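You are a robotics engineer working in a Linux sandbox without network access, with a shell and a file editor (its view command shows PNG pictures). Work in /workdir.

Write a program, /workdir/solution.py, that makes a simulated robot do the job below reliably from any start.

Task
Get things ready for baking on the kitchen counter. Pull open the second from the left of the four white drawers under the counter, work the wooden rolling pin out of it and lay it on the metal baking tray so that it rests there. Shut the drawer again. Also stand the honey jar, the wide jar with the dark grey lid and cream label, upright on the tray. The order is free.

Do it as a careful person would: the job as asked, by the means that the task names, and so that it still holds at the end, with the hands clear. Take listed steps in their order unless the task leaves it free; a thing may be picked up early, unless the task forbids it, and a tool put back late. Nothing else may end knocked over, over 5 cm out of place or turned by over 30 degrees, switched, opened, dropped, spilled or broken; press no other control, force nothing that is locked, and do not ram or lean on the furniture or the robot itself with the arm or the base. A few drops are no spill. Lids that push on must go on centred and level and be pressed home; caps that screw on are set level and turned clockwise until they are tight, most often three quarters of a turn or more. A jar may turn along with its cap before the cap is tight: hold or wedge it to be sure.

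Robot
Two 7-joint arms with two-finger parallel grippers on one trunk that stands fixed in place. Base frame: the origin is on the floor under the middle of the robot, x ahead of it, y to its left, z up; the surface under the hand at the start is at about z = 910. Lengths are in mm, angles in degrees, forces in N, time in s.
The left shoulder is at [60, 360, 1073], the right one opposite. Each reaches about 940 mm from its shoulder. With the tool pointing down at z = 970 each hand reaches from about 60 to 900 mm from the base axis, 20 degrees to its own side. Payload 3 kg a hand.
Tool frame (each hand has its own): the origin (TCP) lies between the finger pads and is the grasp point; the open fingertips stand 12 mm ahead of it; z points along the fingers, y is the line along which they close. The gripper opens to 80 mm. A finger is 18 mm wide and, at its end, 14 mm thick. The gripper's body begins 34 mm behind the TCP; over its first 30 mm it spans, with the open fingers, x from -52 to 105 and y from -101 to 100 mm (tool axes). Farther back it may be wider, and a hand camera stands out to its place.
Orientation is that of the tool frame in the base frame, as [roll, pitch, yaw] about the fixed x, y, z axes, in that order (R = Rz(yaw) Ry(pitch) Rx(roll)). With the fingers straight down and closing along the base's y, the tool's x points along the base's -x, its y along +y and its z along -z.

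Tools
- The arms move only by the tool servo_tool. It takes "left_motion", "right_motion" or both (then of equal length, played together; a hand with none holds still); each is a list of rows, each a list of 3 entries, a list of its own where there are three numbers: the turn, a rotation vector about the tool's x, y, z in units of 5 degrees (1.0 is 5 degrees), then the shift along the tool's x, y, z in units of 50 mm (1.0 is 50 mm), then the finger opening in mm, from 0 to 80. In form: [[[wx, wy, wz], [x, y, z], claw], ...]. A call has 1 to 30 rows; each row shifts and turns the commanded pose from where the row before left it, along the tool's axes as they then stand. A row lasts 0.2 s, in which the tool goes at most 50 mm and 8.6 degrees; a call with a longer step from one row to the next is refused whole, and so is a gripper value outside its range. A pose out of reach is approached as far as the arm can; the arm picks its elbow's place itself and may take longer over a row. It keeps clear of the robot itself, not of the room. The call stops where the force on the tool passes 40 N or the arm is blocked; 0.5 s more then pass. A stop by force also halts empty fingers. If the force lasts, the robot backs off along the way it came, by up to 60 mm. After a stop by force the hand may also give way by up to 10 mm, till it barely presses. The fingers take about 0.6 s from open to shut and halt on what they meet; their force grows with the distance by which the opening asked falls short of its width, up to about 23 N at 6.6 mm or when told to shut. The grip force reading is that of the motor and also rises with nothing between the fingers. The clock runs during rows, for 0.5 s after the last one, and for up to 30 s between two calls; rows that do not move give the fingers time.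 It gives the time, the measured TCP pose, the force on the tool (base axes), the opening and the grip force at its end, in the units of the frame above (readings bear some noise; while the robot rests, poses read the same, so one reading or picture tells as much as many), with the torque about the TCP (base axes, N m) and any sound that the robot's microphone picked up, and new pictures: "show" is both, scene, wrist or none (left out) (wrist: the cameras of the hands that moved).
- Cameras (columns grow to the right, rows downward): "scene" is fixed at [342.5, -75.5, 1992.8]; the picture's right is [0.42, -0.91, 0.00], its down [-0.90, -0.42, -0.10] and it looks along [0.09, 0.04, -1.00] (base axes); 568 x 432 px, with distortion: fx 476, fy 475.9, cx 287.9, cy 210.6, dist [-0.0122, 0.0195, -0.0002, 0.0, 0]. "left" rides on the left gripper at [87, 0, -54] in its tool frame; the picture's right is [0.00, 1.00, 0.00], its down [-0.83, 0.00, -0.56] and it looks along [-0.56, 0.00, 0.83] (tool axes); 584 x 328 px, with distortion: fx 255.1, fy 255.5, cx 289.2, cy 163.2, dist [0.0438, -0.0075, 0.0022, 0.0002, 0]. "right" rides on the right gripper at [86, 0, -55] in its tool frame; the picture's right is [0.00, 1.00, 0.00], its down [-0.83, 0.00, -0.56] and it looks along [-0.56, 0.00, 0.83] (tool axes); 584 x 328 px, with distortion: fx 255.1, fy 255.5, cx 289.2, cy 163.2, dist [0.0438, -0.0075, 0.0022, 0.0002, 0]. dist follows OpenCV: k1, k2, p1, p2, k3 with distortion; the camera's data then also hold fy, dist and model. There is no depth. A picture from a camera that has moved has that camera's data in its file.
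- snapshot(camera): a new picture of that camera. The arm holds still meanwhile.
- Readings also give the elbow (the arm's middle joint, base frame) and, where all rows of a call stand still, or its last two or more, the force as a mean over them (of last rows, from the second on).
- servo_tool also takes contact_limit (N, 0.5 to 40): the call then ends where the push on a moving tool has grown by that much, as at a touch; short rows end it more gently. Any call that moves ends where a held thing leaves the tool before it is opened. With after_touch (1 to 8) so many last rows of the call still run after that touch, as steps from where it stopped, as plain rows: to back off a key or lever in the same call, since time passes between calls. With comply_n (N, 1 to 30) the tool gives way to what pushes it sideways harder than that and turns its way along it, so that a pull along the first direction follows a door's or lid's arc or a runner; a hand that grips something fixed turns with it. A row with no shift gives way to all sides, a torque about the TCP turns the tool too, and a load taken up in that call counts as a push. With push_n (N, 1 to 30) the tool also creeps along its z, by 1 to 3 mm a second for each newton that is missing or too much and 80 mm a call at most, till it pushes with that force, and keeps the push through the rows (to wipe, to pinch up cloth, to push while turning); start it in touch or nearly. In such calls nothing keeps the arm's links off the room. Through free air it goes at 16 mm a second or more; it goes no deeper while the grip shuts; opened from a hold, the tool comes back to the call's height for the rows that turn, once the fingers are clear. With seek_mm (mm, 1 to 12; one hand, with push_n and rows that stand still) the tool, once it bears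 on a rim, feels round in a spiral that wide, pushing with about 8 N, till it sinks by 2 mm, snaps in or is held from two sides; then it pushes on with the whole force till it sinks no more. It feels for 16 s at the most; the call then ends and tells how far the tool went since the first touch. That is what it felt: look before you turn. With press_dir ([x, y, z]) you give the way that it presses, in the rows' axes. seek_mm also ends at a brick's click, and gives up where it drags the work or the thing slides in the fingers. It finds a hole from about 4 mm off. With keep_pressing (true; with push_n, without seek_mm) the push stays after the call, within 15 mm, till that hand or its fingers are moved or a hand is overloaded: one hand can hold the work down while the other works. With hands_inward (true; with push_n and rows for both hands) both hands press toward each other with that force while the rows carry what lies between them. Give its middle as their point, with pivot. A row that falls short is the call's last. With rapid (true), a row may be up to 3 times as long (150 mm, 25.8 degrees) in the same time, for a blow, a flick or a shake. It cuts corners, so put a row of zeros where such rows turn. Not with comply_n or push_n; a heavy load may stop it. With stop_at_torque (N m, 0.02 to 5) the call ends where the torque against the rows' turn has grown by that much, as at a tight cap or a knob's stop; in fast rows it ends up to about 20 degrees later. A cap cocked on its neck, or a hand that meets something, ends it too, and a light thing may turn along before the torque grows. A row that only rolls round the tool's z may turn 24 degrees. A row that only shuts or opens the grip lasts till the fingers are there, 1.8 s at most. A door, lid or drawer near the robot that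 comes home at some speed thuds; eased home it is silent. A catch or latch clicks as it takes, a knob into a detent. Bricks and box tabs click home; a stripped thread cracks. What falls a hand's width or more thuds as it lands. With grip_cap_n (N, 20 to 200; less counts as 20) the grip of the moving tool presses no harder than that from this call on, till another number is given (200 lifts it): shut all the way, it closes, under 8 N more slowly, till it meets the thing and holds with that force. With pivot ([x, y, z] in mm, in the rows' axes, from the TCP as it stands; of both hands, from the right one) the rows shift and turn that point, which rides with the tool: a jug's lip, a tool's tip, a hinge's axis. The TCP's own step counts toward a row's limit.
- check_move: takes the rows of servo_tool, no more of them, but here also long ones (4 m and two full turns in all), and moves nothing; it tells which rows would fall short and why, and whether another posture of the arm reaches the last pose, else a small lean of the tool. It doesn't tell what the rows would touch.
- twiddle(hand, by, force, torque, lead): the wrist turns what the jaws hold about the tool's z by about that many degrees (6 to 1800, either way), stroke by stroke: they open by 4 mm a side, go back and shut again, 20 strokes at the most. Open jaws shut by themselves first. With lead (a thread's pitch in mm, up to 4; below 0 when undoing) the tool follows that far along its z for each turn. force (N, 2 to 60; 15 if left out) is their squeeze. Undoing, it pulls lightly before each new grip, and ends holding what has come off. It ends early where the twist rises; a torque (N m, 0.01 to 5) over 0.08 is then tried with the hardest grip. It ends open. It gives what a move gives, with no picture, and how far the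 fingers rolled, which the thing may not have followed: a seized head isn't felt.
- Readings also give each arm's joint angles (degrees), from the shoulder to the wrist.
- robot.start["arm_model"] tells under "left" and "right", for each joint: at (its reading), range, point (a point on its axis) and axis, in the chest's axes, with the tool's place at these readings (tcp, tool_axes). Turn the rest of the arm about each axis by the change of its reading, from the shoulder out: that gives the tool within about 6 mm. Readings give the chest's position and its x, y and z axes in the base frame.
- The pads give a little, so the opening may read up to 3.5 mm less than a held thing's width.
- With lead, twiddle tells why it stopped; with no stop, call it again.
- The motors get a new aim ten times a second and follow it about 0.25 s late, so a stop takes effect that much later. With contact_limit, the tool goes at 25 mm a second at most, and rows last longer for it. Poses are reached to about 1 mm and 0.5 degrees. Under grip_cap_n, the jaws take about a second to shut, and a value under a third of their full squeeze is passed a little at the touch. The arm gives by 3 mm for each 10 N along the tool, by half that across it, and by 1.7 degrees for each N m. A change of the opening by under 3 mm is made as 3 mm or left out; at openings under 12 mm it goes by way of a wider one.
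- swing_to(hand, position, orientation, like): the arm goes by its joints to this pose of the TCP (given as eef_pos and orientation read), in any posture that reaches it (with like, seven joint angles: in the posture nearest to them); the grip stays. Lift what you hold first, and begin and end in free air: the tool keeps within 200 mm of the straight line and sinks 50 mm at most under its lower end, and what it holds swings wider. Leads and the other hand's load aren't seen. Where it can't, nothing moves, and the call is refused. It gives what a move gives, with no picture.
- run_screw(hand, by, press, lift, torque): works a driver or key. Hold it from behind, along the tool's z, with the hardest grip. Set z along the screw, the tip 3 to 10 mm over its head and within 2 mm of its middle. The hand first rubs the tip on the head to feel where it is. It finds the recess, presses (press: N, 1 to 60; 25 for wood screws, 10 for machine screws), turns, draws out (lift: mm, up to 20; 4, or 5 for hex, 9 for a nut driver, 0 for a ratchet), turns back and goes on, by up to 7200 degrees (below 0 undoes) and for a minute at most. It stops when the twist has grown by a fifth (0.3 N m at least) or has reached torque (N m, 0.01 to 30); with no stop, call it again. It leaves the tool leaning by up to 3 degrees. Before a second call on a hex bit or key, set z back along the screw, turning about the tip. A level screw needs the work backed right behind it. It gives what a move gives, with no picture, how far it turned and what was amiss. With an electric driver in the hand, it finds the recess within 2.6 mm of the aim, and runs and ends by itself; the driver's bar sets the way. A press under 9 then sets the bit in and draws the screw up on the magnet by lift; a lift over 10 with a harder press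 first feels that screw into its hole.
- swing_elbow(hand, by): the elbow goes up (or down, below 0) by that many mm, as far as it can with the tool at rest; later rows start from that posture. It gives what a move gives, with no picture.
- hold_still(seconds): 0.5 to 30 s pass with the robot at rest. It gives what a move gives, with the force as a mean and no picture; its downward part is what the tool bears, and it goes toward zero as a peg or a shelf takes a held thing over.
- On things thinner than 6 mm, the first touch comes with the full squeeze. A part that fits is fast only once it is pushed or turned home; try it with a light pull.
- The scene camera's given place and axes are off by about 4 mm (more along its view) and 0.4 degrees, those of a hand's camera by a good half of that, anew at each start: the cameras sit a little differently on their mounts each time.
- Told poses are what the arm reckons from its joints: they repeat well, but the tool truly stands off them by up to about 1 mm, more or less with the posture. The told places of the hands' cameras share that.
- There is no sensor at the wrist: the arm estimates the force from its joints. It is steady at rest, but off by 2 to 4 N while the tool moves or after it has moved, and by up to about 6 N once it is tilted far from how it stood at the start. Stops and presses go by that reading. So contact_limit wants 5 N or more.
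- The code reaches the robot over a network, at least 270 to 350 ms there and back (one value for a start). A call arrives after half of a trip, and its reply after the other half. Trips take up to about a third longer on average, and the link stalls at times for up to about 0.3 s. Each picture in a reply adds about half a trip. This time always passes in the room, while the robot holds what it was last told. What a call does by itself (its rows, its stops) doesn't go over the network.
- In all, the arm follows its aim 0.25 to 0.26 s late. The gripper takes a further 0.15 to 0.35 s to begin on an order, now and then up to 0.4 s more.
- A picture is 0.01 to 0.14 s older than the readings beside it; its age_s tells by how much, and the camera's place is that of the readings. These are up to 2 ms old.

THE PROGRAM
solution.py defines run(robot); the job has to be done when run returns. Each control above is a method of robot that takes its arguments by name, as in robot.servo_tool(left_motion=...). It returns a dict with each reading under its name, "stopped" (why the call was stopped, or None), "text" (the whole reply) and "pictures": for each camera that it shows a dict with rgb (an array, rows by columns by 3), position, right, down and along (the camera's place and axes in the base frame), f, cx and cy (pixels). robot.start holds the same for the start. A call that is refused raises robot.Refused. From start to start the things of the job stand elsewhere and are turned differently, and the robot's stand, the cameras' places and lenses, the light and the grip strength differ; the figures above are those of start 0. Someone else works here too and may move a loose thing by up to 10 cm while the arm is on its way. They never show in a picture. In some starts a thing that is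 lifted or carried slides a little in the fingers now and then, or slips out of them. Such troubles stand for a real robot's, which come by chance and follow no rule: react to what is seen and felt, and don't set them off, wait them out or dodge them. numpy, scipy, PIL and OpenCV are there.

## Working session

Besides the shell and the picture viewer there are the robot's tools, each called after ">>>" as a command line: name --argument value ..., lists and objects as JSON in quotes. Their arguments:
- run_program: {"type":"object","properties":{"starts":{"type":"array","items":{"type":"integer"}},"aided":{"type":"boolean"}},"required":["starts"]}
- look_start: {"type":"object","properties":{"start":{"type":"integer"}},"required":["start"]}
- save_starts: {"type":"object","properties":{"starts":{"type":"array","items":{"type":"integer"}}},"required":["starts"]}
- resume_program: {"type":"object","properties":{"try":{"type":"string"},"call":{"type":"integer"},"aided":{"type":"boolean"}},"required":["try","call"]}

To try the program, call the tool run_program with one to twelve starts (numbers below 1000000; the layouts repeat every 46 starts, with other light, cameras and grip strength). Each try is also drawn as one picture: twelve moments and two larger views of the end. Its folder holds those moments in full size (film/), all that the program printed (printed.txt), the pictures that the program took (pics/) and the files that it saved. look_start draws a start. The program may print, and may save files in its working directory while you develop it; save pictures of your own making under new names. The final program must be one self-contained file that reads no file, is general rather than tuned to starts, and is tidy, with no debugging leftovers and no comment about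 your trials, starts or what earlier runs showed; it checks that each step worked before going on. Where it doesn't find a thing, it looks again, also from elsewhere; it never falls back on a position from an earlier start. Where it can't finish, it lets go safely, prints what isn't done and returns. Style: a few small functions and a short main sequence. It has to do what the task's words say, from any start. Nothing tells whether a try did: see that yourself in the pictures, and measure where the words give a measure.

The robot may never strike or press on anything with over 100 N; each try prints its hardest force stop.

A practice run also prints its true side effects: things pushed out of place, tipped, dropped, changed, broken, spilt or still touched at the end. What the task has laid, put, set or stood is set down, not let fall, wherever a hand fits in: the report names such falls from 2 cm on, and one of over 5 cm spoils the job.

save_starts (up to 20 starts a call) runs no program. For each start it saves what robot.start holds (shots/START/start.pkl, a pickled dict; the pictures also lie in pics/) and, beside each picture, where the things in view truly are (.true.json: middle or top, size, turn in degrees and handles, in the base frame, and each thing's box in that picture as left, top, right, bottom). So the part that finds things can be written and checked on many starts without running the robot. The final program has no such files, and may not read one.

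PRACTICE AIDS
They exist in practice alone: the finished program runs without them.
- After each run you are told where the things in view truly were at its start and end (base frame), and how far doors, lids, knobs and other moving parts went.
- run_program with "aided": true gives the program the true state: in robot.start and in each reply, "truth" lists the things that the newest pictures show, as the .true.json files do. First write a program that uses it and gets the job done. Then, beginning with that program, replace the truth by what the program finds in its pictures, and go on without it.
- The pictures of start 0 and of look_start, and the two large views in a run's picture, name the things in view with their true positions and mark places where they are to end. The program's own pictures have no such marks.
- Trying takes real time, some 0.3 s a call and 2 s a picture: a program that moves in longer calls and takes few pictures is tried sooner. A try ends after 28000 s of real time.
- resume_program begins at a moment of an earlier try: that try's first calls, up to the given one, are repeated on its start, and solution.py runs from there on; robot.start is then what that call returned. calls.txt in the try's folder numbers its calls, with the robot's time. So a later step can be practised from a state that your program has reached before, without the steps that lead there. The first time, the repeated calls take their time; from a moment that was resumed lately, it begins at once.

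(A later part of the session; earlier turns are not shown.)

```bash
cd /workdir && ls && wc -l p1.py p2.py p3.py shim.py && cat p3.py
```

```text
col.py
dev.py
devlib.py
e1.py
e10.py
e11.py
e12.py
e13.py
e14.py
e15.py
e2.py
e3.py
e4.py
e5.py
e6.py
e7.py
e8.py
e9.py
geo.py
kin.py
lg.py
lst.py
mk.sh
mk2.sh
mont.py
p1.py
p1_020.py
p1_024.py
p2.py
p2_024.py
p3.py
p3_020.py
p3_024.py
pics
pv.py
runs
sh.py
shim.py
shots
shp.py
solution.py
start0
t1.py
t10.py
t11.py
t12.py
t13.py
t14.py
t15.py
t16.py
t17.py
t18.py
t19.py
t2.py
t20.py
t21.py
t22.py
t23.py
t24.py
t25.py
t26.py
t27.py
t28.py
t3.py
t4.py
t5.py
t6.py
t7.py
t8.py
t9.py
tr.py
v
  303 p1.py
  102 p2.py
  576 p3.py
   45 shim.py
 1026 total


# ---------------------------------------------------------------- the kitchen

class Kitchen:
    """The arms, and what is known of where things are."""

    def __init__(self, robot):
        self.robot, self.arms = robot, [Arm(robot, 'right'), Arm(robot, 'left')]
        self.cabinet = self.tray = self.jar = self.pin = self.cooker = None
        self.opening, self.pin_taken, self.failures = 0., False, 0

    @property
    def drawer(self):
        return self.cabinet.shifted(-self.opening, 0)

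    def by_distance(self, place):
        return sorted(self.arms, key=lambda arm: arm.distance(place))

    def other(self, arm):
        return self.arms[1 - self.arms.index(arm)]

    def overhang(self, half_width=125, middle=0):
        """How far the tray, or the pin on it, juts out over that stretch of the drawer."""
        points = self.tray.spread(lattice(np.linspace(-150, 150, 31), np.linspace(-110, 110, 23), [0]))
        if self.pin:
            points = np.r_[points, self.pin.spread(lattice(np.linspace(-PIN_HALF, PIN_HALF, 37), [-20, 20], [0]))]
        x, y, _ = self.cabinet.local(points).T
        return -x[abs(y - middle) < half_width].min(initial=0)

    def jar_is_on_tray(self):
        return self.jar is not None and (abs(self.tray.local([*self.jar, 0])[:2]) < TRAY_HALF - JAR_RADIUS).all()


def withdraw(kitchen, arm):
    """Bring the hand up into free air: in front of the counter if it is below its top, else back along the fingers."""
    (position, axes), cabinet = arm.pose, kitchen.cabinet
    if position[2] < COUNTER_TOP:
        x, y, z = cabinet.local(position)
        x = min(x, -75 - .7 * kitchen.overhang())
        arm.move((position + 45 * UP if axes[2, 2] < -.85 else cabinet(x, y, z + 45), axes), step=12)
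        arm.move((cabinet(x, y, 850), axes), (cabinet(x, y, 1140), tool(cabinet.yaw)), step=30)
    elif position[2] < 1120:
        position = position - 90 * axes[:, 2]
        arm.move((position, axes), step=20)
        arm.move((arm.within_reach(np.r_[position[:2], 1200], 700), axes))


def clear_hands(kitchen):
    """Set down whatever a hand still holds, and park both hands."""
    for arm in kitchen.arms:
        if arm.claw == 0 and arm.gap > 36:
            position, axes = arm.pose
            arm.move((position - 150 * UP, axes), step=4, contact_limit=6)
        if arm.claw == 0 and arm.gap > 5:
            arm.grip(min(80, arm.gap + 18))
        withdraw(kitchen, arm)
    for arm in kitchen.arms:
        arm.park()


def locate_cabinet(kitchen):
    """Look at the drawer fronts with both hands; in doubt, face the counter squarely and look again."""
    for arm in kitchen.arms:
        place = np.array([290., 300. * arm.side, 1130.])
        arm.move((place + [60, 0, 90], tool(0)), (place, tool(0, 8)))
    for spread in (250, 100, 400, None):
        cabinet, sure = find_cabinet([arm.look() for arm in kitchen.arms])
        if sure:
            kitchen.cabinet = cabinet
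            return
        if spread is None:
            raise Trouble('the drawers were not found')
        for arm in kitchen.arms:
            x, y, _ = cabinet.local([330., 330. * arm.side, 0])
            x = np.clip(x - 60, -380, -230)
            y = max(y * arm.side, spread - 100) * arm.side
            arm.aim(cabinet(x, y, 1190), cabinet(0, y, COUNTER_UNDERSIDE + 40))


def survey(kitchen):
    """Find the tray, the jar and the cooker from above, with both hands if need be; give the views of the tray."""
    cabinet, views = kitchen.cabinet, []
    for arm in kitchen.by_distance(cabinet(300, -150)):
        kitchen.other(arm).park()
        for x, y, ahead in ((-50, -150, 260), (20, -200, 400), (20, -430, 400)):
            arm.aim(cabinet(x, y, 1310), cabinet(x + ahead, y, COUNTER_TOP), 720)
            views.append(arm.look())
        (kitchen.tray, fit), kitchen.jar = find_tray(views[::3], cabinet), find_jar(views, cabinet)
        note('tray', fit)
        kitchen.cooker = find_cooker(views[-2:], cabinet)
        if fit > .5 and kitchen.jar is not None:
            break
    if fit < .4:
        raise Trouble('the tray was not found')
    return views[::3]


def watch_tray(kitchen, helper):
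    """Post the free hand where it sees the tray past the working arm."""
    helper.park()
    middle = kitchen.cabinet.local(kitchen.tray.origin)
    helper.aim(kitchen.cabinet(40, middle[1] + 480 * helper.side, 1350), kitchen.tray(0, 0, COUNTER_TOP), 580)


def tray_has_moved(kitchen, arm, load):
    """Look at the tray with the free hand, and note its new place if it is no longer where it was."""
    hand, held = lattice([-55, 110], [-105, 105], [-30, -260]), lattice([-load, load], [-28, 28], [-45, 45])
    views = [kitchen.other(arm).look(arm.boxes(hand, held))]
    (tray, fit), (_, former_fit) = find_tray(views, kitchen.cabinet, kitchen.tray.origin), refine_tray(views, kitchen.tray, 5)
    note('tray', fit, former_fit)
    if fit > former_fit + .1:
        kitchen.tray = tray
    return kitchen.tray is tray


def crowding(kitchen, poses):
    """How much the hand at these poses crowds the counter, the drawer, the tray and the jar; 0 if it is well clear."""
    hand = np.r_[lattice([-32, 32], np.linspace(-101, 101, 7), [-34, -67, -100]), lattice([-52, 105], [-22, 22], [-40, -70]),
                 lattice([0], [-44, 44], [12, -12]), ring(45, -140, 8), ring(45, -190, 8)]
    points = np.concatenate([position + hand @ axes.T for position, axes in poses])
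    boxes = [(kitchen.cabinet, (0, -900, COUNTER_UNDERSIDE), (700, 900, COUNTER_TOP)),
             (kitchen.drawer, (FRONT_X, -FRONT_WIDTH / 2, 0), (DRAWER_INSIDE_X, FRONT_WIDTH / 2, DRAWER_PANEL_TOP)),
             *[(kitchen.drawer, (FRONT_X, y - 6, 0), (400, y + 6, DRAWER_WALL_TOP)) for y in (-DRAWER_HALF_WIDTH - 6, DRAWER_HALF_WIDTH + 6)],
             (kitchen.tray, (*-TRAY_HALF, COUNTER_TOP), (*TRAY_HALF, TRAY_RIM))]
    if kitchen.jar is not None:
        boxes.append((Frame(*kitchen.jar, 0), (-JAR_RADIUS, -JAR_RADIUS, COUNTER_TOP), (JAR_RADIUS, JAR_RADIUS, TRAY_FLOOR + JAR_HEIGHT)))
    gaps = [np.maximum(low - frame.local(points), frame.local(points) - high).max(1) for frame, low, high in boxes]
    return np.sum(np.maximum(12 - np.array(gaps), 0) ** 2)


def check_grip(arm, width, name):
    if abs(arm.gap - width) > 8:
        raise Trouble(f'the {name} is not in the hand')


def set_down(arm, pose, highest):
    """Lower what the hand holds toward the pose till it touches, which must be under the given height."""
    arm.move(pose, step=2, contact_limit=6)
    if arm.pose[0][2] > highest:
        raise Trouble('something is in the way on the tray')


# ---------------------------------------------------------------- the jar

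JAR_GRIP_Z, JAR_LIFT = COUNTER_TOP + JAR_HEIGHT - 11, 42


def at_jar(spot, heading, tilt, lift=0., back=0.):
    """The pose that holds the jar by its lid over the spot, or that stands back from there along the fingers."""
    axes = tool(heading, tilt, 180)
    return Frame(*spot, heading)(-3, 0, JAR_GRIP_Z + lift) - back * axes[:, 2], axes


def cooker_clearance(kitchen, spot, heading, tilt):
    if kitchen.cooker is None:
        return np.inf
    position, axes = at_jar(spot, heading, tilt)
    hand = position + lattice([-25, 25], [-101, 101], [-34, -65, -100]) @ axes.T
    return np.linalg.norm(hand[:, :2] - kitchen.cooker, axis=1).min() - COOKER_RADIUS


def jar_heading(kitchen, arm, spot, tilt):
    """A heading within reach from which the hand gets to the spot clear of the cooker; None if there is none."""
    straight = bearing(spot - arm.shoulder[:2])

    def cost(heading):
        return abs(heading - straight) - 9 * min(cooker_clearance(kitchen, spot, heading, tilt), 5)
    for heading in sorted(straight + np.arange(-60, 61, 4), key=cost):
        if arm.reaches(*[at_jar(spot, heading, tilt + more, lift, back) for more, lift, back in ((0, 5, 75), (5, 0, 0), (0, 0, 0), (0, JAR_LIFT, 0))]):
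            note('heading', straight, heading, tilt, cooker_clearance(kitchen, spot, heading, tilt))
            return heading
    return None


def follow_jar(kitchen, arm):
    """Look at the jar from the hand that is near it, and give the spot at which that hand can hold it."""
    spot = find_jar([arm.look()], kitchen.cabinet, kitchen.jar)
    if spot is None:
        raise Trouble('the jar is not where it was')
    kitchen.jar = spot
    if arm.distance(spot) > arm.REACH + 10:
        raise Trouble('the jar is out of reach')
    return arm.within_reach(spot, arm.REACH)


def pick_jar(kitchen, arm, tilt):
    arm.claw = 80
    arm.swing(*at_jar(kitchen.jar, bearing(kitchen.jar - arm.shoulder[:2]), tilt, 110, 200), arm.REACHING_POSTURE)
    spot = follow_jar(kitchen, arm)
    heading = jar_heading(kitchen, arm, spot, tilt)
    if heading is None:
        raise Trouble('the jar is out of reach')
    arm.go(at_jar(spot, heading, tilt, 50, 140), at_jar(spot, heading, tilt, 5, 75), step=30)
    former, spot = spot, follow_jar(kitchen, arm)
    if np.linalg.norm(spot - former) > 25:
        raise Trouble('the jar was moved')
    arm.go(at_jar(spot, heading, tilt, 0, 55), at_jar(spot, heading, tilt), step=5, contact_limit=7)
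    arm.grip(0)
    check_grip(arm, 2 * JAR_RADIUS, 'jar')
    retreat = Frame(*spot, heading)(-70, 0)[:2]
    arm.go(at_jar(spot, heading, tilt, JAR_LIFT), at_jar(retreat, heading, tilt, JAR_LIFT), step=12)


def jar_corner(kitchen, arm, tilt):
    """The tray's corner for the jar, on the side away from the drawer to leave the pin's way free, and the heading there."""
    tray, cabinet = kitchen.tray, kitchen.cabinet
    away = -np.sign(tray.local(cabinet(*PIN_TURNING_PLACE))[1])
    inward = np.sign(tray.axes[:, 0] @ cabinet(1, -.2) - tray.axes[:, 0] @ cabinet.origin)
    for side, end in itertools.product((away, -away), (inward, -inward)):
        corner = tray(92 * end, 54 * side)[:2]
        heading = jar_heading(kitchen, arm, corner, tilt)
        if heading is not None and cooker_clearance(kitchen, corner, heading, tilt) > 0:
            return corner, heading
    raise Trouble('the tray is out of reach')


def put_jar(kitchen, arm, tilt):
    for _ in range(3):
        corner, heading = jar_corner(kitchen, arm, tilt)
        arm.go(at_jar(corner, heading, tilt, JAR_LIFT), step=18)
        if not tray_has_moved(kitchen, arm, JAR_RADIUS):
            break
    set_down(arm, at_jar(corner, heading, tilt, -2), JAR_GRIP_Z + 22)
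    check_grip(arm, 2 * JAR_RADIUS, 'jar')
    arm.grip(80)
    arm.go(at_jar(corner, heading, tilt, 10, 70), step=12)
    kitchen.jar = corner
    follow_jar(kitchen, arm)


def stand_jar(kitchen):
    survey(kitchen)
    if kitchen.jar is None:
        raise Trouble('the jar was not found')
    arm, helper = kitchen.by_distance(kitchen.jar)
    tilt = np.interp(arm.distance(kitchen.jar), (650, 900), (38, 58))
    watch_tray(kitchen, helper)
    pick_jar(kitchen, arm, tilt)
    put_jar(kitchen, arm, tilt)
    if not kitchen.jar_is_on_tray():
        raise Trouble('the jar is not on the tray')


# ---------------------------------------------------------------- the drawer

KNOB_WIDTH, HOOK_Z, FINGER_HALF, SHUT_WITHIN = 27, 814, 9, 11


def knob_way(kitchen, opening, lean):
    """The way from above the counter's edge down to the knob; under the edge the hand has to lie flatter."""
    cabinet, tilt = kitchen.cabinet, np.interp(opening, (0, 60), (58, 42))
    x = min(-opening - 5, -80 - .7 * kitchen.overhang())
    places = (x, 0, 1140), (x, 0, 970), [x, 0, KNOB_Z] + 45 * turn('x', -lean) @ UP, (-opening, 0, KNOB_Z)
    return [(cabinet(*place), cabinet.axes @ turn('x', -lean * part) @ tool(0, tilt * part)) for place, part in zip(places, (0, .3, .85, 1))]


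def slide_by_knob(kitchen, target):
    """Take the knob, slide the drawer to the target opening, and let go. The farther arm's wrist has more play."""
    def at_knob(opening):
        return knob_way(kitchen, opening, lean)[-1]
    clear_hands(kitchen)
    arms = kitchen.by_distance(kitchen.cabinet.origin)[::1 if kitchen.failures % 2 else -1]
    for arm, lean in [(arm, -size * arm.side) for size in (30, 15, 0) for arm in arms]:
        if arm.reaches(*knob_way(kitchen, kitchen.opening, lean), at_knob(60), *knob_way(kitchen, target, lean)[::-1]):
            break
    else:
        raise Trouble('the knob is out of reach')
    note('knob', arm.name, lean)
    arm.claw = 56
    arm.go(*knob_way(kitchen, kitchen.opening, lean)[:3])
    if kitchen.opening == 0:
        kitchen.cabinet = refine_cabinet(arm.look(), kitchen.cabinet) or kitchen.cabinet
    arm.move(at_knob(kitchen.opening), step=5, contact_limit=8)
    arm.grip(0)
    check_grip(arm, KNOB_WIDTH, 'knob')
    if target > 0:
        arm.move(at_knob(max(60, kitchen.opening)), at_knob(target), step=10)
    else:
        arm.move(at_knob(min(60, kitchen.opening)), at_knob(min(20, kitchen.opening)), step=10)
        arm.move(at_knob(-13), step=2, contact_limit=15 + 6 * kitchen.failures)
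    check_grip(arm, KNOB_WIDTH, 'knob')
    kitchen.opening = max(-kitchen.cabinet.local(arm.pose[0])[0], 0)
    arm.grip(56)
    way = knob_way(kitchen, kitchen.opening, lean)[2::-1]
    arm.move(way[0], step=15)
    arm.move(*way[1:])


def slide_by_edge(kitchen, target):
    """Slide the open drawer on by the top edge of its front, with the shut fingers behind it or before it."""
    cabinet, outward = kitchen.cabinet, target > kitchen.opening
    touch, clear = (DRAWER_PANEL_X + FINGER_HALF, 18) if outward else (FRONT_X - FINGER_HALF, -18)
    start, end = touch - kitchen.opening + clear, touch - target
    places = (start, 1100), (start, 850), (start, HOOK_Z), (end, HOOK_Z), (end + clear, HOOK_Z), (end + clear, 930)
    clear_hands(kitchen)
    for y, arm in itertools.product((0, -60, 60, -120, 120), kitchen.by_distance(cabinet.origin)[::-1]):
        way = [(cabinet(x, y, z), tool(cabinet.yaw)) for x, z in places]
        if arm.reaches(*way):
            break
    else:
        raise Trouble("the drawer's edge is out of reach")
    note('edge', arm.name, y)
    arm.claw = 0
    arm.go(*way[:2], step=40)
    arm.go(way[2], step=5, contact_limit=8)
    arm.move(way[3], step=12)
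    arm.go(*way[4:], step=25)
    kitchen.opening = find_opening(arm.look(), cabinet) or 0.
    if abs(kitchen.opening - target) > 12:
        raise Trouble('the drawer did not follow the hand')
    kitchen.opening = target


def open_drawer(kitchen):
    """Pull the drawer part way by its knob, then as far as it goes without meeting the robot's table."""
    cabinet = kitchen.cabinet
    corners_x = min(cabinet(FRONT_X, side * FRONT_WIDTH / 2)[0] for side in (-1, 1))
    widest = min(DRAWER_TRAVEL, (corners_x - ROBOT_TABLE_X - 9) / cabinet.axes[0, 0])
    part = max(140, 125 + kitchen.overhang())
    if kitchen.opening < part - 8:
        slide_by_knob(kitchen, part)
    if kitchen.opening < part - 8:
        raise Trouble('the drawer did not open')
    if kitchen.opening < widest - 12:
        slide_by_edge(kitchen, widest)


def shut_drawer(kitchen):
    part = max(120, 85 + kitchen.overhang(230))
    if kitchen.opening > part + 30:
        slide_by_edge(kitchen, part)
    if kitchen.opening > 0:
        slide_by_knob(kitchen, 0)
    if kitchen.opening > SHUT_WITHIN:
        raise Trouble('the drawer did not shut')


# ---------------------------------------------------------------- the pin

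PIN_Z, PIN_FRONTMOST, HAND_FRONTMOST, HAND_TILT = DRAWER_FLOOR + BARREL_RADIUS, 236, 175, 8
PIN_CARRY_Z, PIN_TURNING_PLACE = 990, (-80, 0)


def at_pin(frame, middle, yaw=0., pitch=0., roll=0., along=0., rise=2.):
    """The pose astride the pin's barrel, `along` it from its middle and `rise` back from its axis."""
    axes = frame.axes @ turn('z', yaw) @ turn('y', pitch) @ turn('x', roll)
    return frame(*middle) + axes @ [along, 0, rise], axes @ tool(0, HAND_TILT)


def see_pin_in_drawer(kitchen, arm):
    drawer, views = kitchen.drawer, []
    for z, tilt in ((1000, -10), (890, 0)):
        arm.go((drawer(170, 0, z), tool(drawer.yaw, tilt)))
        views.append(arm.look())
    pin, value = find_pin(views, drawer, (205, 335, 10), (-102, 102, 6), (PIN_Z, PIN_Z, 1), (-36, 36, 3))
    note('pin', *pin, value)
    if value < .55:
        raise Trouble('the pin was not found in the drawer')
    return pin[:3], pin[3]


def rake_pin(kitchen, arm, middle, yaw, along):
    """Bring a pin that lies too near a wall for the hand toward the drawer's middle, between half-open fingers."""
    drawer, spot = kitchen.drawer, middle + along * pin_axis(yaw)
    roll = np.clip(.4 * spot[1], -30, 30)
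    arm.claw = np.clip(2 * ((DRAWER_HALF_WIDTH - abs(spot[1]) - 4) / np.cos(np.radians(roll)) - 14), 26, 54)
    arm.go(at_pin(drawer, spot + 100 * UP, yaw, roll=roll, rise=45), at_pin(drawer, spot, yaw, roll=roll, rise=45), step=25)
    if arm.move(at_pin(drawer, spot, yaw, roll=roll, rise=13), step=3, contact_limit=6):
        arm.move(at_pin(drawer, spot * [1, 0, 1], yaw, rise=10), step=4, contact_limit=20)
    else:
        position, axes = arm.pose
        arm.move((position - drawer.axes[:, 1] * 40 * np.sign(spot[1]), axes), step=3, contact_limit=20)
    position, axes = arm.pose
    arm.go((position - 40 * axes[:, 2], axes), step=10)


def take_pin(kitchen, arm):
    """Work the pin straight, to the front and the middle of the drawer, till it can be held where it balances."""
    drawer = kitchen.drawer
    for _ in range(10):
        arm.claw = 66
        middle, yaw = see_pin_in_drawer(kitchen, arm)
        sin, cos = abs(np.sin(np.radians(yaw))), np.cos(np.radians(yaw))
        under_edge = min(max(kitchen.opening - kitchen.overhang(160) - 85, PIN_FRONTMOST), kitchen.opening - 50 - 70 * sin)
        past_tray = kitchen.opening - kitchen.overhang() - 52 - 70 * sin
        along, entry = [(np.clip(middle[0], HAND_FRONTMOST, x) - middle[0]) / cos for x in (under_edge, min(under_edge, past_tray))]
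        side = (middle + along * pin_axis(yaw))[1]
        if abs(side) > 26:
            rake_pin(kitchen, arm, middle, yaw, entry)
            continue
        arm.go(at_pin(drawer, middle + 70 * UP, yaw, roll=.4 * side, along=entry, rise=35),
               at_pin(drawer, middle, yaw, roll=.4 * side, along=along, rise=35), step=25)
        arm.go(at_pin(drawer, middle, yaw, roll=.4 * side, along=along), step=4, contact_limit=8)
        arm.grip(0)
        kitchen.pin_taken = True
        check_grip(arm, 2 * BARREL_RADIUS, 'pin')
        x = max(PIN_FRONTMOST, HAND_FRONTMOST - along)
        arm.go(at_pin(drawer, [x, 0, PIN_Z + 2], along=along), step=8)
        if along > -6 or (middle[0] - x < 5 and along > -16):
            return along
        arm.grip(60)
        arm.go(at_pin(drawer, [x, 0, PIN_Z], along=along, rise=40), step=10)
    raise Trouble('the pin could not be worked into reach')


def way_out(kitchen, along):
    """Lift the pin, tip its front up and draw it out between the drawer's front and the counter's edge."""
    drawer, under_edge = kitchen.drawer, COUNTER_UNDERSIDE - BARREL_RADIUS - 7
    y = min((0, 65, -65), key=lambda y: max(kitchen.overhang(110, y), kitchen.opening - PIN_FRONTMOST - 58))
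    slope = (DRAWER_PANEL_TOP + BARREL_RADIUS + 11 - under_edge) / (kitchen.opening - DRAWER_PANEL_X)
    pitch, clear = np.degrees(np.arctan(slope)), kitchen.opening - PIN_HALF - kitchen.overhang(30, y) - 16
    lifted = [at_pin(drawer, [PIN_FRONTMOST, side, 798], pitch=3, along=along) for side in (0, y)]
    slanted = [at_pin(drawer, [x, y, under_edge + slope * (kitchen.opening - x)], pitch=pitch, along=along) for x in (PIN_FRONTMOST, clear)]
    return [*lifted, *slanted, at_pin(drawer, [clear, y, PIN_CARRY_Z], along=along)]


def way_to_tray(kitchen, arm, along, roll):
    """From over the drawer to the tray's long side across from the jar, ending with the handles on the rim."""
    tray, cabinet = kitchen.tray, kitchen.cabinet
    start = tray.local(cabinet(*PIN_TURNING_PLACE))
    jar = tray.local([*kitchen.jar, 0]) if kitchen.jar_is_on_tray() else -start
    x, y, _ = cabinet.local(tray(-8 * np.sign(jar[0]), -44 * np.sign(jar[1])))
    yaw = (tray.yaw - cabinet.yaw + 90 + 15 * arm.side) % 180 - 90 - 15 * arm.side
    height = PIN_CARRY_Z if start[1] * np.sign(jar[1]) < 10 else COUNTER_TOP + JAR_HEIGHT + 50
    roll *= -np.sign(cabinet.shifted(x, y, yaw).local(arm.shoulder)[1])
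    places = (*PIN_TURNING_PLACE, height), (x, y, height), (x, y, TRAY_RIM + HANDLE_RADIUS - 12)
    return [at_pin(cabinet, place, yaw, roll=roll, along=along) for place in places]


def pin_plan(kitchen):
    """The arm that can take the pin all the way while the other watches, and how far its hand has to lean at the tray."""
    for roll, arm in itertools.product((0, 12), kitchen.by_distance(kitchen.cabinet(-300, 0))[::-1]):
        down = [at_pin(kitchen.drawer, [PIN_FRONTMOST, 0, z]) for z in (1000, PIN_Z)]
        way = *down, *way_out(kitchen, 0), *way_to_tray(kitchen, arm, 0, roll)
        if arm.reaches(*way):
            watch_tray(kitchen, kitchen.other(arm))
            if arm.reaches(*way):
                note('pin plan', arm.name, roll)
                return arm, roll
            kitchen.other(arm).park()
    raise Trouble('the tray is out of reach with the pin')


def pin_on_tray(kitchen, views):
    """The pin's frame if the views show it lying on the tray, else None."""
    pin, value = find_pin(views, kitchen.tray, (-50, 50, 10), (-84, 84, 6), (942, 942, 1), (-30, 30, 3))
    note('pin on tray', *pin, value)
    return kitchen.tray.shifted(*pin[[0, 1, 3]]) if value > .6 else None


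def draw_pin_out(kitchen, arm):
    """Bring the pin from the drawer's floor up into free air; where it catches, take it back over the floor."""
    along = take_pin(kitchen, arm)
    way = way_out(kitchen, along)
    if not arm.move(*way[:-1], step=5, contact_limit=12):
        if arm.gap > 2 * BARREL_RADIUS - 8:
            arm.move(way[0], step=5, contact_limit=12)
        raise Trouble('the pin did not come out of the drawer')
    arm.go(way[-1], step=20)
    return along


def find_fallen_pin(kitchen):
    """Search the counter, then the drawer: the pin's place and the views of it, or None if it is flat in the drawer."""
    drawer, views = kitchen.drawer, survey(kitchen)
    counter = (kitchen.opening - 20, kitchen.opening + 400, 14), (-480, 300, 14), (940, 940, 1), (-90, 84, 6)
    place, value = find_pin(views, drawer, *counter, margin=6)
    note('fallen on counter', *place, value)
    clear_hands(kitchen)
    if value > .75:
        return place, views
    arm, views = kitchen.by_distance(drawer.origin)[1], []
    for y in (-90, 0, 90):
        arm.aim(drawer(70, y, 1180), drawer(200, y / 3, 800))
        views.append(arm.look())
    arm.park()
    place, value = find_pin(views, drawer, (70, 326, 16), (-96, 96, 12), (PIN_Z, 824, 20), (-90, 84, 6), (-24, 24, 8), margin=6)
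    note('fallen in drawer', *place, value)
    return (place, views) if value > .42 and place[2] > PIN_Z + 15 else None


def way_to_fallen_pin(kitchen, place, flip, roll):
    return [at_pin(kitchen.drawer, place[:3] + up * UP, place[3] + flip, -place[4] if flip else place[4], roll, rise=rise)
            for up, rise in ((1050 - place[2], 50), (60, 50), (0, 50), (0, 3))]


def pick_up_pin(kitchen, arm, place, views):
    """Take a fallen pin by its middle, from the side with the most room, and lift it clear of the counter's edge."""
    def cost(grip):
        return crowding(kitchen, way_to_fallen_pin(kitchen, place, *grip)[1:]) + 2 * abs(grip[1]) + abs((place[3] + grip[0] + 180) % 360 - 180)
    grips = sorted(itertools.product((0, 180), range(-45, 46, 15)), key=cost)
    grip = next((grip for grip in grips if arm.reaches(*way_to_fallen_pin(kitchen, place, *grip))), None)
    if grip is None:
        raise Trouble('the pin is out of reach')
    note('grip', *grip, cost(grip), cost(grips[0]))
    arm.claw = 62
    for pose in way_to_fallen_pin(kitchen, place, *grip)[:2]:
        arm.go(pose, step=25)
        views.append(arm.look())
    place, value = find_pin(views, kitchen.drawer, *[(c - 2 * step, c + 2 * step, step) for c, step in zip(place, (6, 6, 6, 3, 3))])
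    note('near', *place, value)
    if value < .4:
        raise Trouble('the pin is not where it was')
    above, astride = way_to_fallen_pin(kitchen, place, *grip)[2:]
    arm.go(above, step=10)
    arm.move(astride, step=3, contact_limit=8)
    if np.linalg.norm(arm.pose[0] - astride[0]) > 11:
        raise Trouble('the fingers did not get round the pin')
    arm.grip(0)
    check_grip(arm, 2 * BARREL_RADIUS, 'pin')
    tips = place[:3] + np.outer([-PIN_HALF, PIN_HALF], pin_axis(*place[3:]))
    back = max(tips[tips[:, 2] < COUNTER_TOP, 0].max(initial=0) + 25 + kitchen.overhang() - kitchen.opening, 0)
    (position, axes), top = arm.pose, max(1030, place[2] + 130)
    clear = position + kitchen.drawer.axes @ [-back, 0, 30 + .6 * back]
    arm.go((position + 30 * UP, axes), (clear, axes), step=5, contact_limit=12)
    arm.go((np.r_[clear[:2], top], axes), at_pin(kitchen.cabinet, (*PIN_TURNING_PLACE, top)), step=20)


def lay_pin(kitchen):
    fallen, along = find_fallen_pin(kitchen) if kitchen.pin_taken else None, 0
    arm, roll = pin_plan(kitchen)
    if fallen is None:
        along = draw_pin_out(kitchen, arm)
    else:
        pick_up_pin(kitchen, arm, *fallen)
    for _ in range(3):
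        turned, over, down = way_to_tray(kitchen, arm, along, roll)
        arm.go(turned, over, step=20)
        if not tray_has_moved(kitchen, arm, PIN_HALF + 20):
            break
    set_down(arm, down, TRAY_RIM + 30)
    check_grip(arm, 2 * BARREL_RADIUS, 'pin')
    arm.grip(58)
    position, axes = arm.pose
    arm.go((position + 40 * UP, axes), step=8)
    withdraw(kitchen, arm)
    kitchen.pin = pin_on_tray(kitchen, [kitchen.other(arm).look(), arm.look()])
    if not kitchen.pin:
        raise Trouble('the pin is not on the tray')


# ---------------------------------------------------------------- the sequence

def check_result(kitchen):
    """Look over the counter once more, and name what is not as it should be."""
    pin = pin_on_tray(kitchen, survey(kitchen))
    faults = {'the jar does not stand on the tray': not kitchen.jar_is_on_tray(),
              'the rolling pin does not lie on the tray': pin is None,
              'the drawer is not shut': kitchen.opening > SHUT_WITHIN}
    if any(faults.values()):
        raise Trouble(', '.join(fault for fault, found in faults.items() if found))


def attempt(kitchen, step, tries):
    """Try a step till it works, and tell whether it did; the hands end clear."""
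    for kitchen.failures in range(tries):
        try:
            step(kitchen)
            return True
        except (Trouble, kitchen.robot.Refused) as trouble:
            print(f'{step.__name__}: {trouble}')
        finally:
            clear_hands(kitchen)
    return False


def run(robot):
    kitchen = Kitchen(robot)
    if not attempt(kitchen, locate_cabinet, 2):
        print('Not done: nothing was moved.')
        return
    attempt(kitchen, stand_jar, 6)
    if attempt(kitchen, open_drawer, 3) and attempt(kitchen, lay_pin, 6):
        attempt(kitchen, shut_drawer, 3)
    print('Done.' if attempt(kitchen, check_result, 2) else 'Not done: see above.')
```

```bash
cd /workdir && cat p2.py && cat shim.py && cat e14.py && cat e15.py
```

```text
# ---------------------------------------------------------------- moving

class Trouble(Exception):
    """A step has not worked."""


def tool(heading, tilt=0., spin=0.):
    """Tool axes: fingers down, then tipped toward the heading. The camera is behind them, at spin 180 ahead."""
    return turn('z', heading) @ turn('y', -tilt) @ np.diag([-1., 1., -1.]) @ turn('z', spin)


class Arm:
    """One arm. A pose is (position, axes) of the tool in the base frame; a way is a series of poses."""
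    REACH, CAMERA_PLACE, CAMERA_TILT = 943, np.array([87., 0., -54.]), 34
    DOWN_POSTURE, REACHING_POSTURE = (0, -20, 0, 120, 0, 80, 0), (0, 10, 0, 100, 0, 20, -180)

    def __init__(self, robot, name):
        self.robot, self.name, self.side = robot, name, 1 if name == 'left' else -1
        self.shoulder = np.array([60., 360. * self.side, 1073.])
        self.reply, self.claw = robot.start, 80

    @property
    def pose(self):
        angles = self.reply[self.name + '_orientation']
        return np.array(self.reply[self.name + '_eef_pos']), Rotation.from_euler('xyz', angles, degrees=True).as_matrix()

    @property
    def gap(self):
        return self.reply[self.name + '_finger_gap']

    def distance(self, place):
        return np.linalg.norm(place[:2] - self.shoulder[:2])

    def rows(self, way, step, angle):
        (position, axes), rows = self.pose, []
        for target, target_axes in way:
            spin = Rotation.from_matrix(axes.T @ target_axes).as_rotvec()
            count = int(max(np.linalg.norm(target - position) / step, np.degrees(np.linalg.norm(spin)) / angle)) + 1
            for _ in range(count):
                rows.append([list(np.degrees(spin) / count / 5), list((target - position) @ axes / count / 50), float(self.claw)])
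                axes = axes @ Rotation.from_rotvec(spin / count).as_matrix()
            position = target
        return rows

    def reaches(self, *way):
        return 'every row is in reach' in self.robot.check_move(**{self.name + '_motion': self.rows(way, 4000, 360)})['text']

    def move(self, *way, step=45, **options):
        """Follow the way at `step` mm a row, and tell whether the tool got to its end."""
        rows = self.rows(way, step, np.clip(step / 4, 1.5, 8))
        for first in range(0, len(rows), 30):
            self.reply = self.robot.servo_tool(**{self.name + '_motion': rows[first:first + 30]}, **options)
            if self.reply['stopped']:
                return False
        (position, axes), (target, target_axes) = self.pose, way[-1]
        return np.linalg.norm(position - target) < 8 and Rotation.from_matrix(axes.T @ target_axes).magnitude() < .06

    def go(self, *way, **options):
        if not self.move(*way, **options):
            raise Trouble(f'the {self.name} arm was stopped short')

    def grip(self, claw):
        self.claw = claw
        self.reply = self.robot.servo_tool(**{self.name + '_motion': [[[0, 0, 0], [0, 0, 0], float(claw)]] * 2})

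    def swing(self, position, axes, posture):
        angles = Rotation.from_matrix(axes).as_euler('xyz', degrees=True)
        try:
            self.reply = self.robot.swing_to(hand=self.name, position=list(position), orientation=list(angles), like=list(posture))
        except self.robot.Refused:
            self.move((position, axes))

    def within_reach(self, place, limit):
        """The place, pulled level toward the shoulder till it is no farther from it than the limit."""
        return np.r_[place[:2] + (self.shoulder[:2] - place[:2]) * max(0, 1 - limit / self.distance(place)), place[2:]]

    def park(self):
        place = np.array([330., 520. * self.side, 1250.])
        if np.linalg.norm(self.pose[0] - place) > 20 and self.pose[0][2] > 1100:
            self.swing(place, tool(20 * self.side), self.DOWN_POSTURE)

    def aim(self, eye, target, limit=680):
        """Bring the camera to the eye, or as near to it as is handy, looking at the target."""
        position = eye
        for _ in range(3):
            sight = target - eye
            axes = tool(bearing(sight), np.degrees(np.arctan2(np.linalg.norm(sight[:2]), -sight[2])) - self.CAMERA_TILT)
            position = self.within_reach(eye - axes @ self.CAMERA_PLACE, limit)
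            eye = position + axes @ self.CAMERA_PLACE
        self.move((position, axes))

    def boxes(self, *corners):
        position, axes = self.pose
        return [position + box @ axes.T for box in corners]

    def look(self, covered=()):
        """A view from the hand, leaving out its own fingers and the boxes given."""
        half = self.gap / 2
        finger = np.r_[lattice([-12, 12], [half - 1, half + 17], [14, -8]), lattice([-14, 14], [half, half + 28], [-34])]
        return View(self.robot.snapshot(camera=self.name)['pictures'][self.name], [*self.boxes(finger, finger * [1, -1, 1]), *covered])


import sys as _sys, time as _time
def note(*a):
    print('  #', *[x if isinstance(x, str) else round(float(x), 2) for x in a])
_J, _S = [], []
class _Log:
    def __init__(s, robot):
        s._r, s.start, s.Refused, s.n = robot, robot.start, robot.Refused, 0
        s.joints = _J
    def __getattr__(s, name):
        f = getattr(s._r, name)
        def call(**k):
            s.n += 1
            fr = _sys._getframe(1); who = []
            while fr and len(who) < 2:
                if fr.f_code.co_name not in ('move', 'go', 'call', '<genexpr>', '<listcomp>'): who.append(f'{fr.f_code.co_name}:{fr.f_lineno}')
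                fr = fr.f_back
            fr = _sys._getframe(1)
            while fr and 'kitchen' not in fr.f_locals: fr = fr.f_back
            if fr:
                K = fr.f_locals['kitchen']
                _S.append((s.n, {k_: [*map(float, v.origin[:2]), float(v.yaw)] if isinstance(v, Frame) else np.asarray(v).tolist() for k_, v in vars(K).items() if k_ not in ('robot', 'arms')}, [float(a.claw) for a in K.arms]))
            try: r = f(**k)
            except s.Refused as e:
                print(s.n, name, who, 'REFUSED', e); raise
            h = k.get('hand') or k.get('camera') or ('left' if 'left_motion' in k else 'right')
            if name == 'check_move':
                if 'every row' not in r['text']: print(s.n, 'check', h, who[-1], r['text'][-150:].replace('\n', ' '))
            elif name == 'snapshot':
                print(s.n, 'snap', h, who[-1], *[(t['name'], t['centre'], t.get('yaw'), t.get('foot_top_z') if 'pin' in t['name'] else t.get('tilt'), t.get('now')) for t in r.get('truth', []) if t['name'] in ('rolling pin', 'jar of honey', 'baking tray', 'second counter drawer')])
            else:
                print(s.n, name[:5], h, who[0] if who[0][:4] not in ('grip','swin') else who, r['clock'], r[h + '_eef_pos'], r[h + '_orientation'], 'F', r[h + '_contact_force'], 'gap', r[h + '_finger_gap'], r['stopped'] or '', *[l[l.find('can:') + 4:] for l in r['text'].split('\n') if 'out of reach' in l], ('SOUND ' + r['text'][r['text'].find('ound'):][:120]) if 'sound' in r['text'].lower() else '')
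                s.joints.append((s.n, h, r[h + '_joint angles']))
            return r
        return call
_run = run
def run(robot):
    import io, contextlib
    buf = io.StringIO()
    try:
        with contextlib.redirect_stdout(buf): _run(_Log(robot))
    finally:
        open('log.txt', 'w').write(buf.getvalue()); open('state.txt', 'w').write('\n'.join(map(str, _S))); open('joints.txt', 'w').write('\n'.join(map(str, _J)))
        print('\n'.join(l for l in buf.getvalue().split('\n') if l and not l[0].isdigit() and not l.startswith('  #')))

def restore(robot, state, claws):
    kitchen = Kitchen(robot)
    for k, v in state.items():
        if k in ('cabinet', 'tray', 'pin') and v is not None: v = Frame(*v)
        elif k in ('jar', 'cooker') and v is not None: v = np.array(v)
        setattr(kitchen, k, v)
    for arm, c in zip(kitchen.arms, claws): arm.claw = c
    return kitchen
def run(robot):
    kitchen = restore(robot, {'cabinet': [568.6652408115298, 160.43136068975045, 0.12], 'tray': [703.5479824708959, 16.056846551728157, 52.815], 'jar': [982.7599120973166, -94.4219210484217], 'pin': None, 'cooker': [929.8791995147735, -418.81338554273054], 'opening': 0.0, 'pin_taken': False}, [80.0, 80.0])
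    arm = kitchen.arms[0]
    follow_jar(kitchen, arm); print('jar', kitchen.jar)
    heading = bearing(kitchen.jar - arm.shoulder[:2])
    def spot(limit): return arm.within_reach(np.r_[kitchen.jar, 0], limit)[:2]
    arm.go(at_jar(spot(935), heading, 60, 50, 140), at_jar(spot(935), heading, 60, 5, 75), step=30)
    follow_jar(kitchen, arm); print('jar', kitchen.jar, arm.distance(kitchen.jar))
    heading = bearing(kitchen.jar - arm.shoulder[:2])
    for tilt in (54, 58, 62, 66):
        print(tilt, [limit for limit in range(926, 956, 4) if arm.reaches(at_jar(spot(limit), heading, tilt, 0, 55), at_jar(spot(limit), heading, tilt))])
    tilt = 62
    arm.move(at_jar(spot(950), heading, tilt, 0, 55), at_jar(spot(950), heading, tilt), step=5, contact_limit=7)
    print('got to', arm.distance(arm.pose[0]), arm.pose[0])
    arm.look()
    arm.grip(0); print('gap', arm.gap)
    arm.look()
    position, axes = arm.pose
    position = arm.within_reach(position, 880)
    arm.move((position + 2 * UP, axes), step=4)
    print('gap', arm.gap)
    arm.look()
    arm.grip(80)
    arm.move((position - 70 * axes[:, 2], axes), step=12)
    follow_jar(kitchen, arm); print('jar', kitchen.jar, arm.distance(kitchen.jar))
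```

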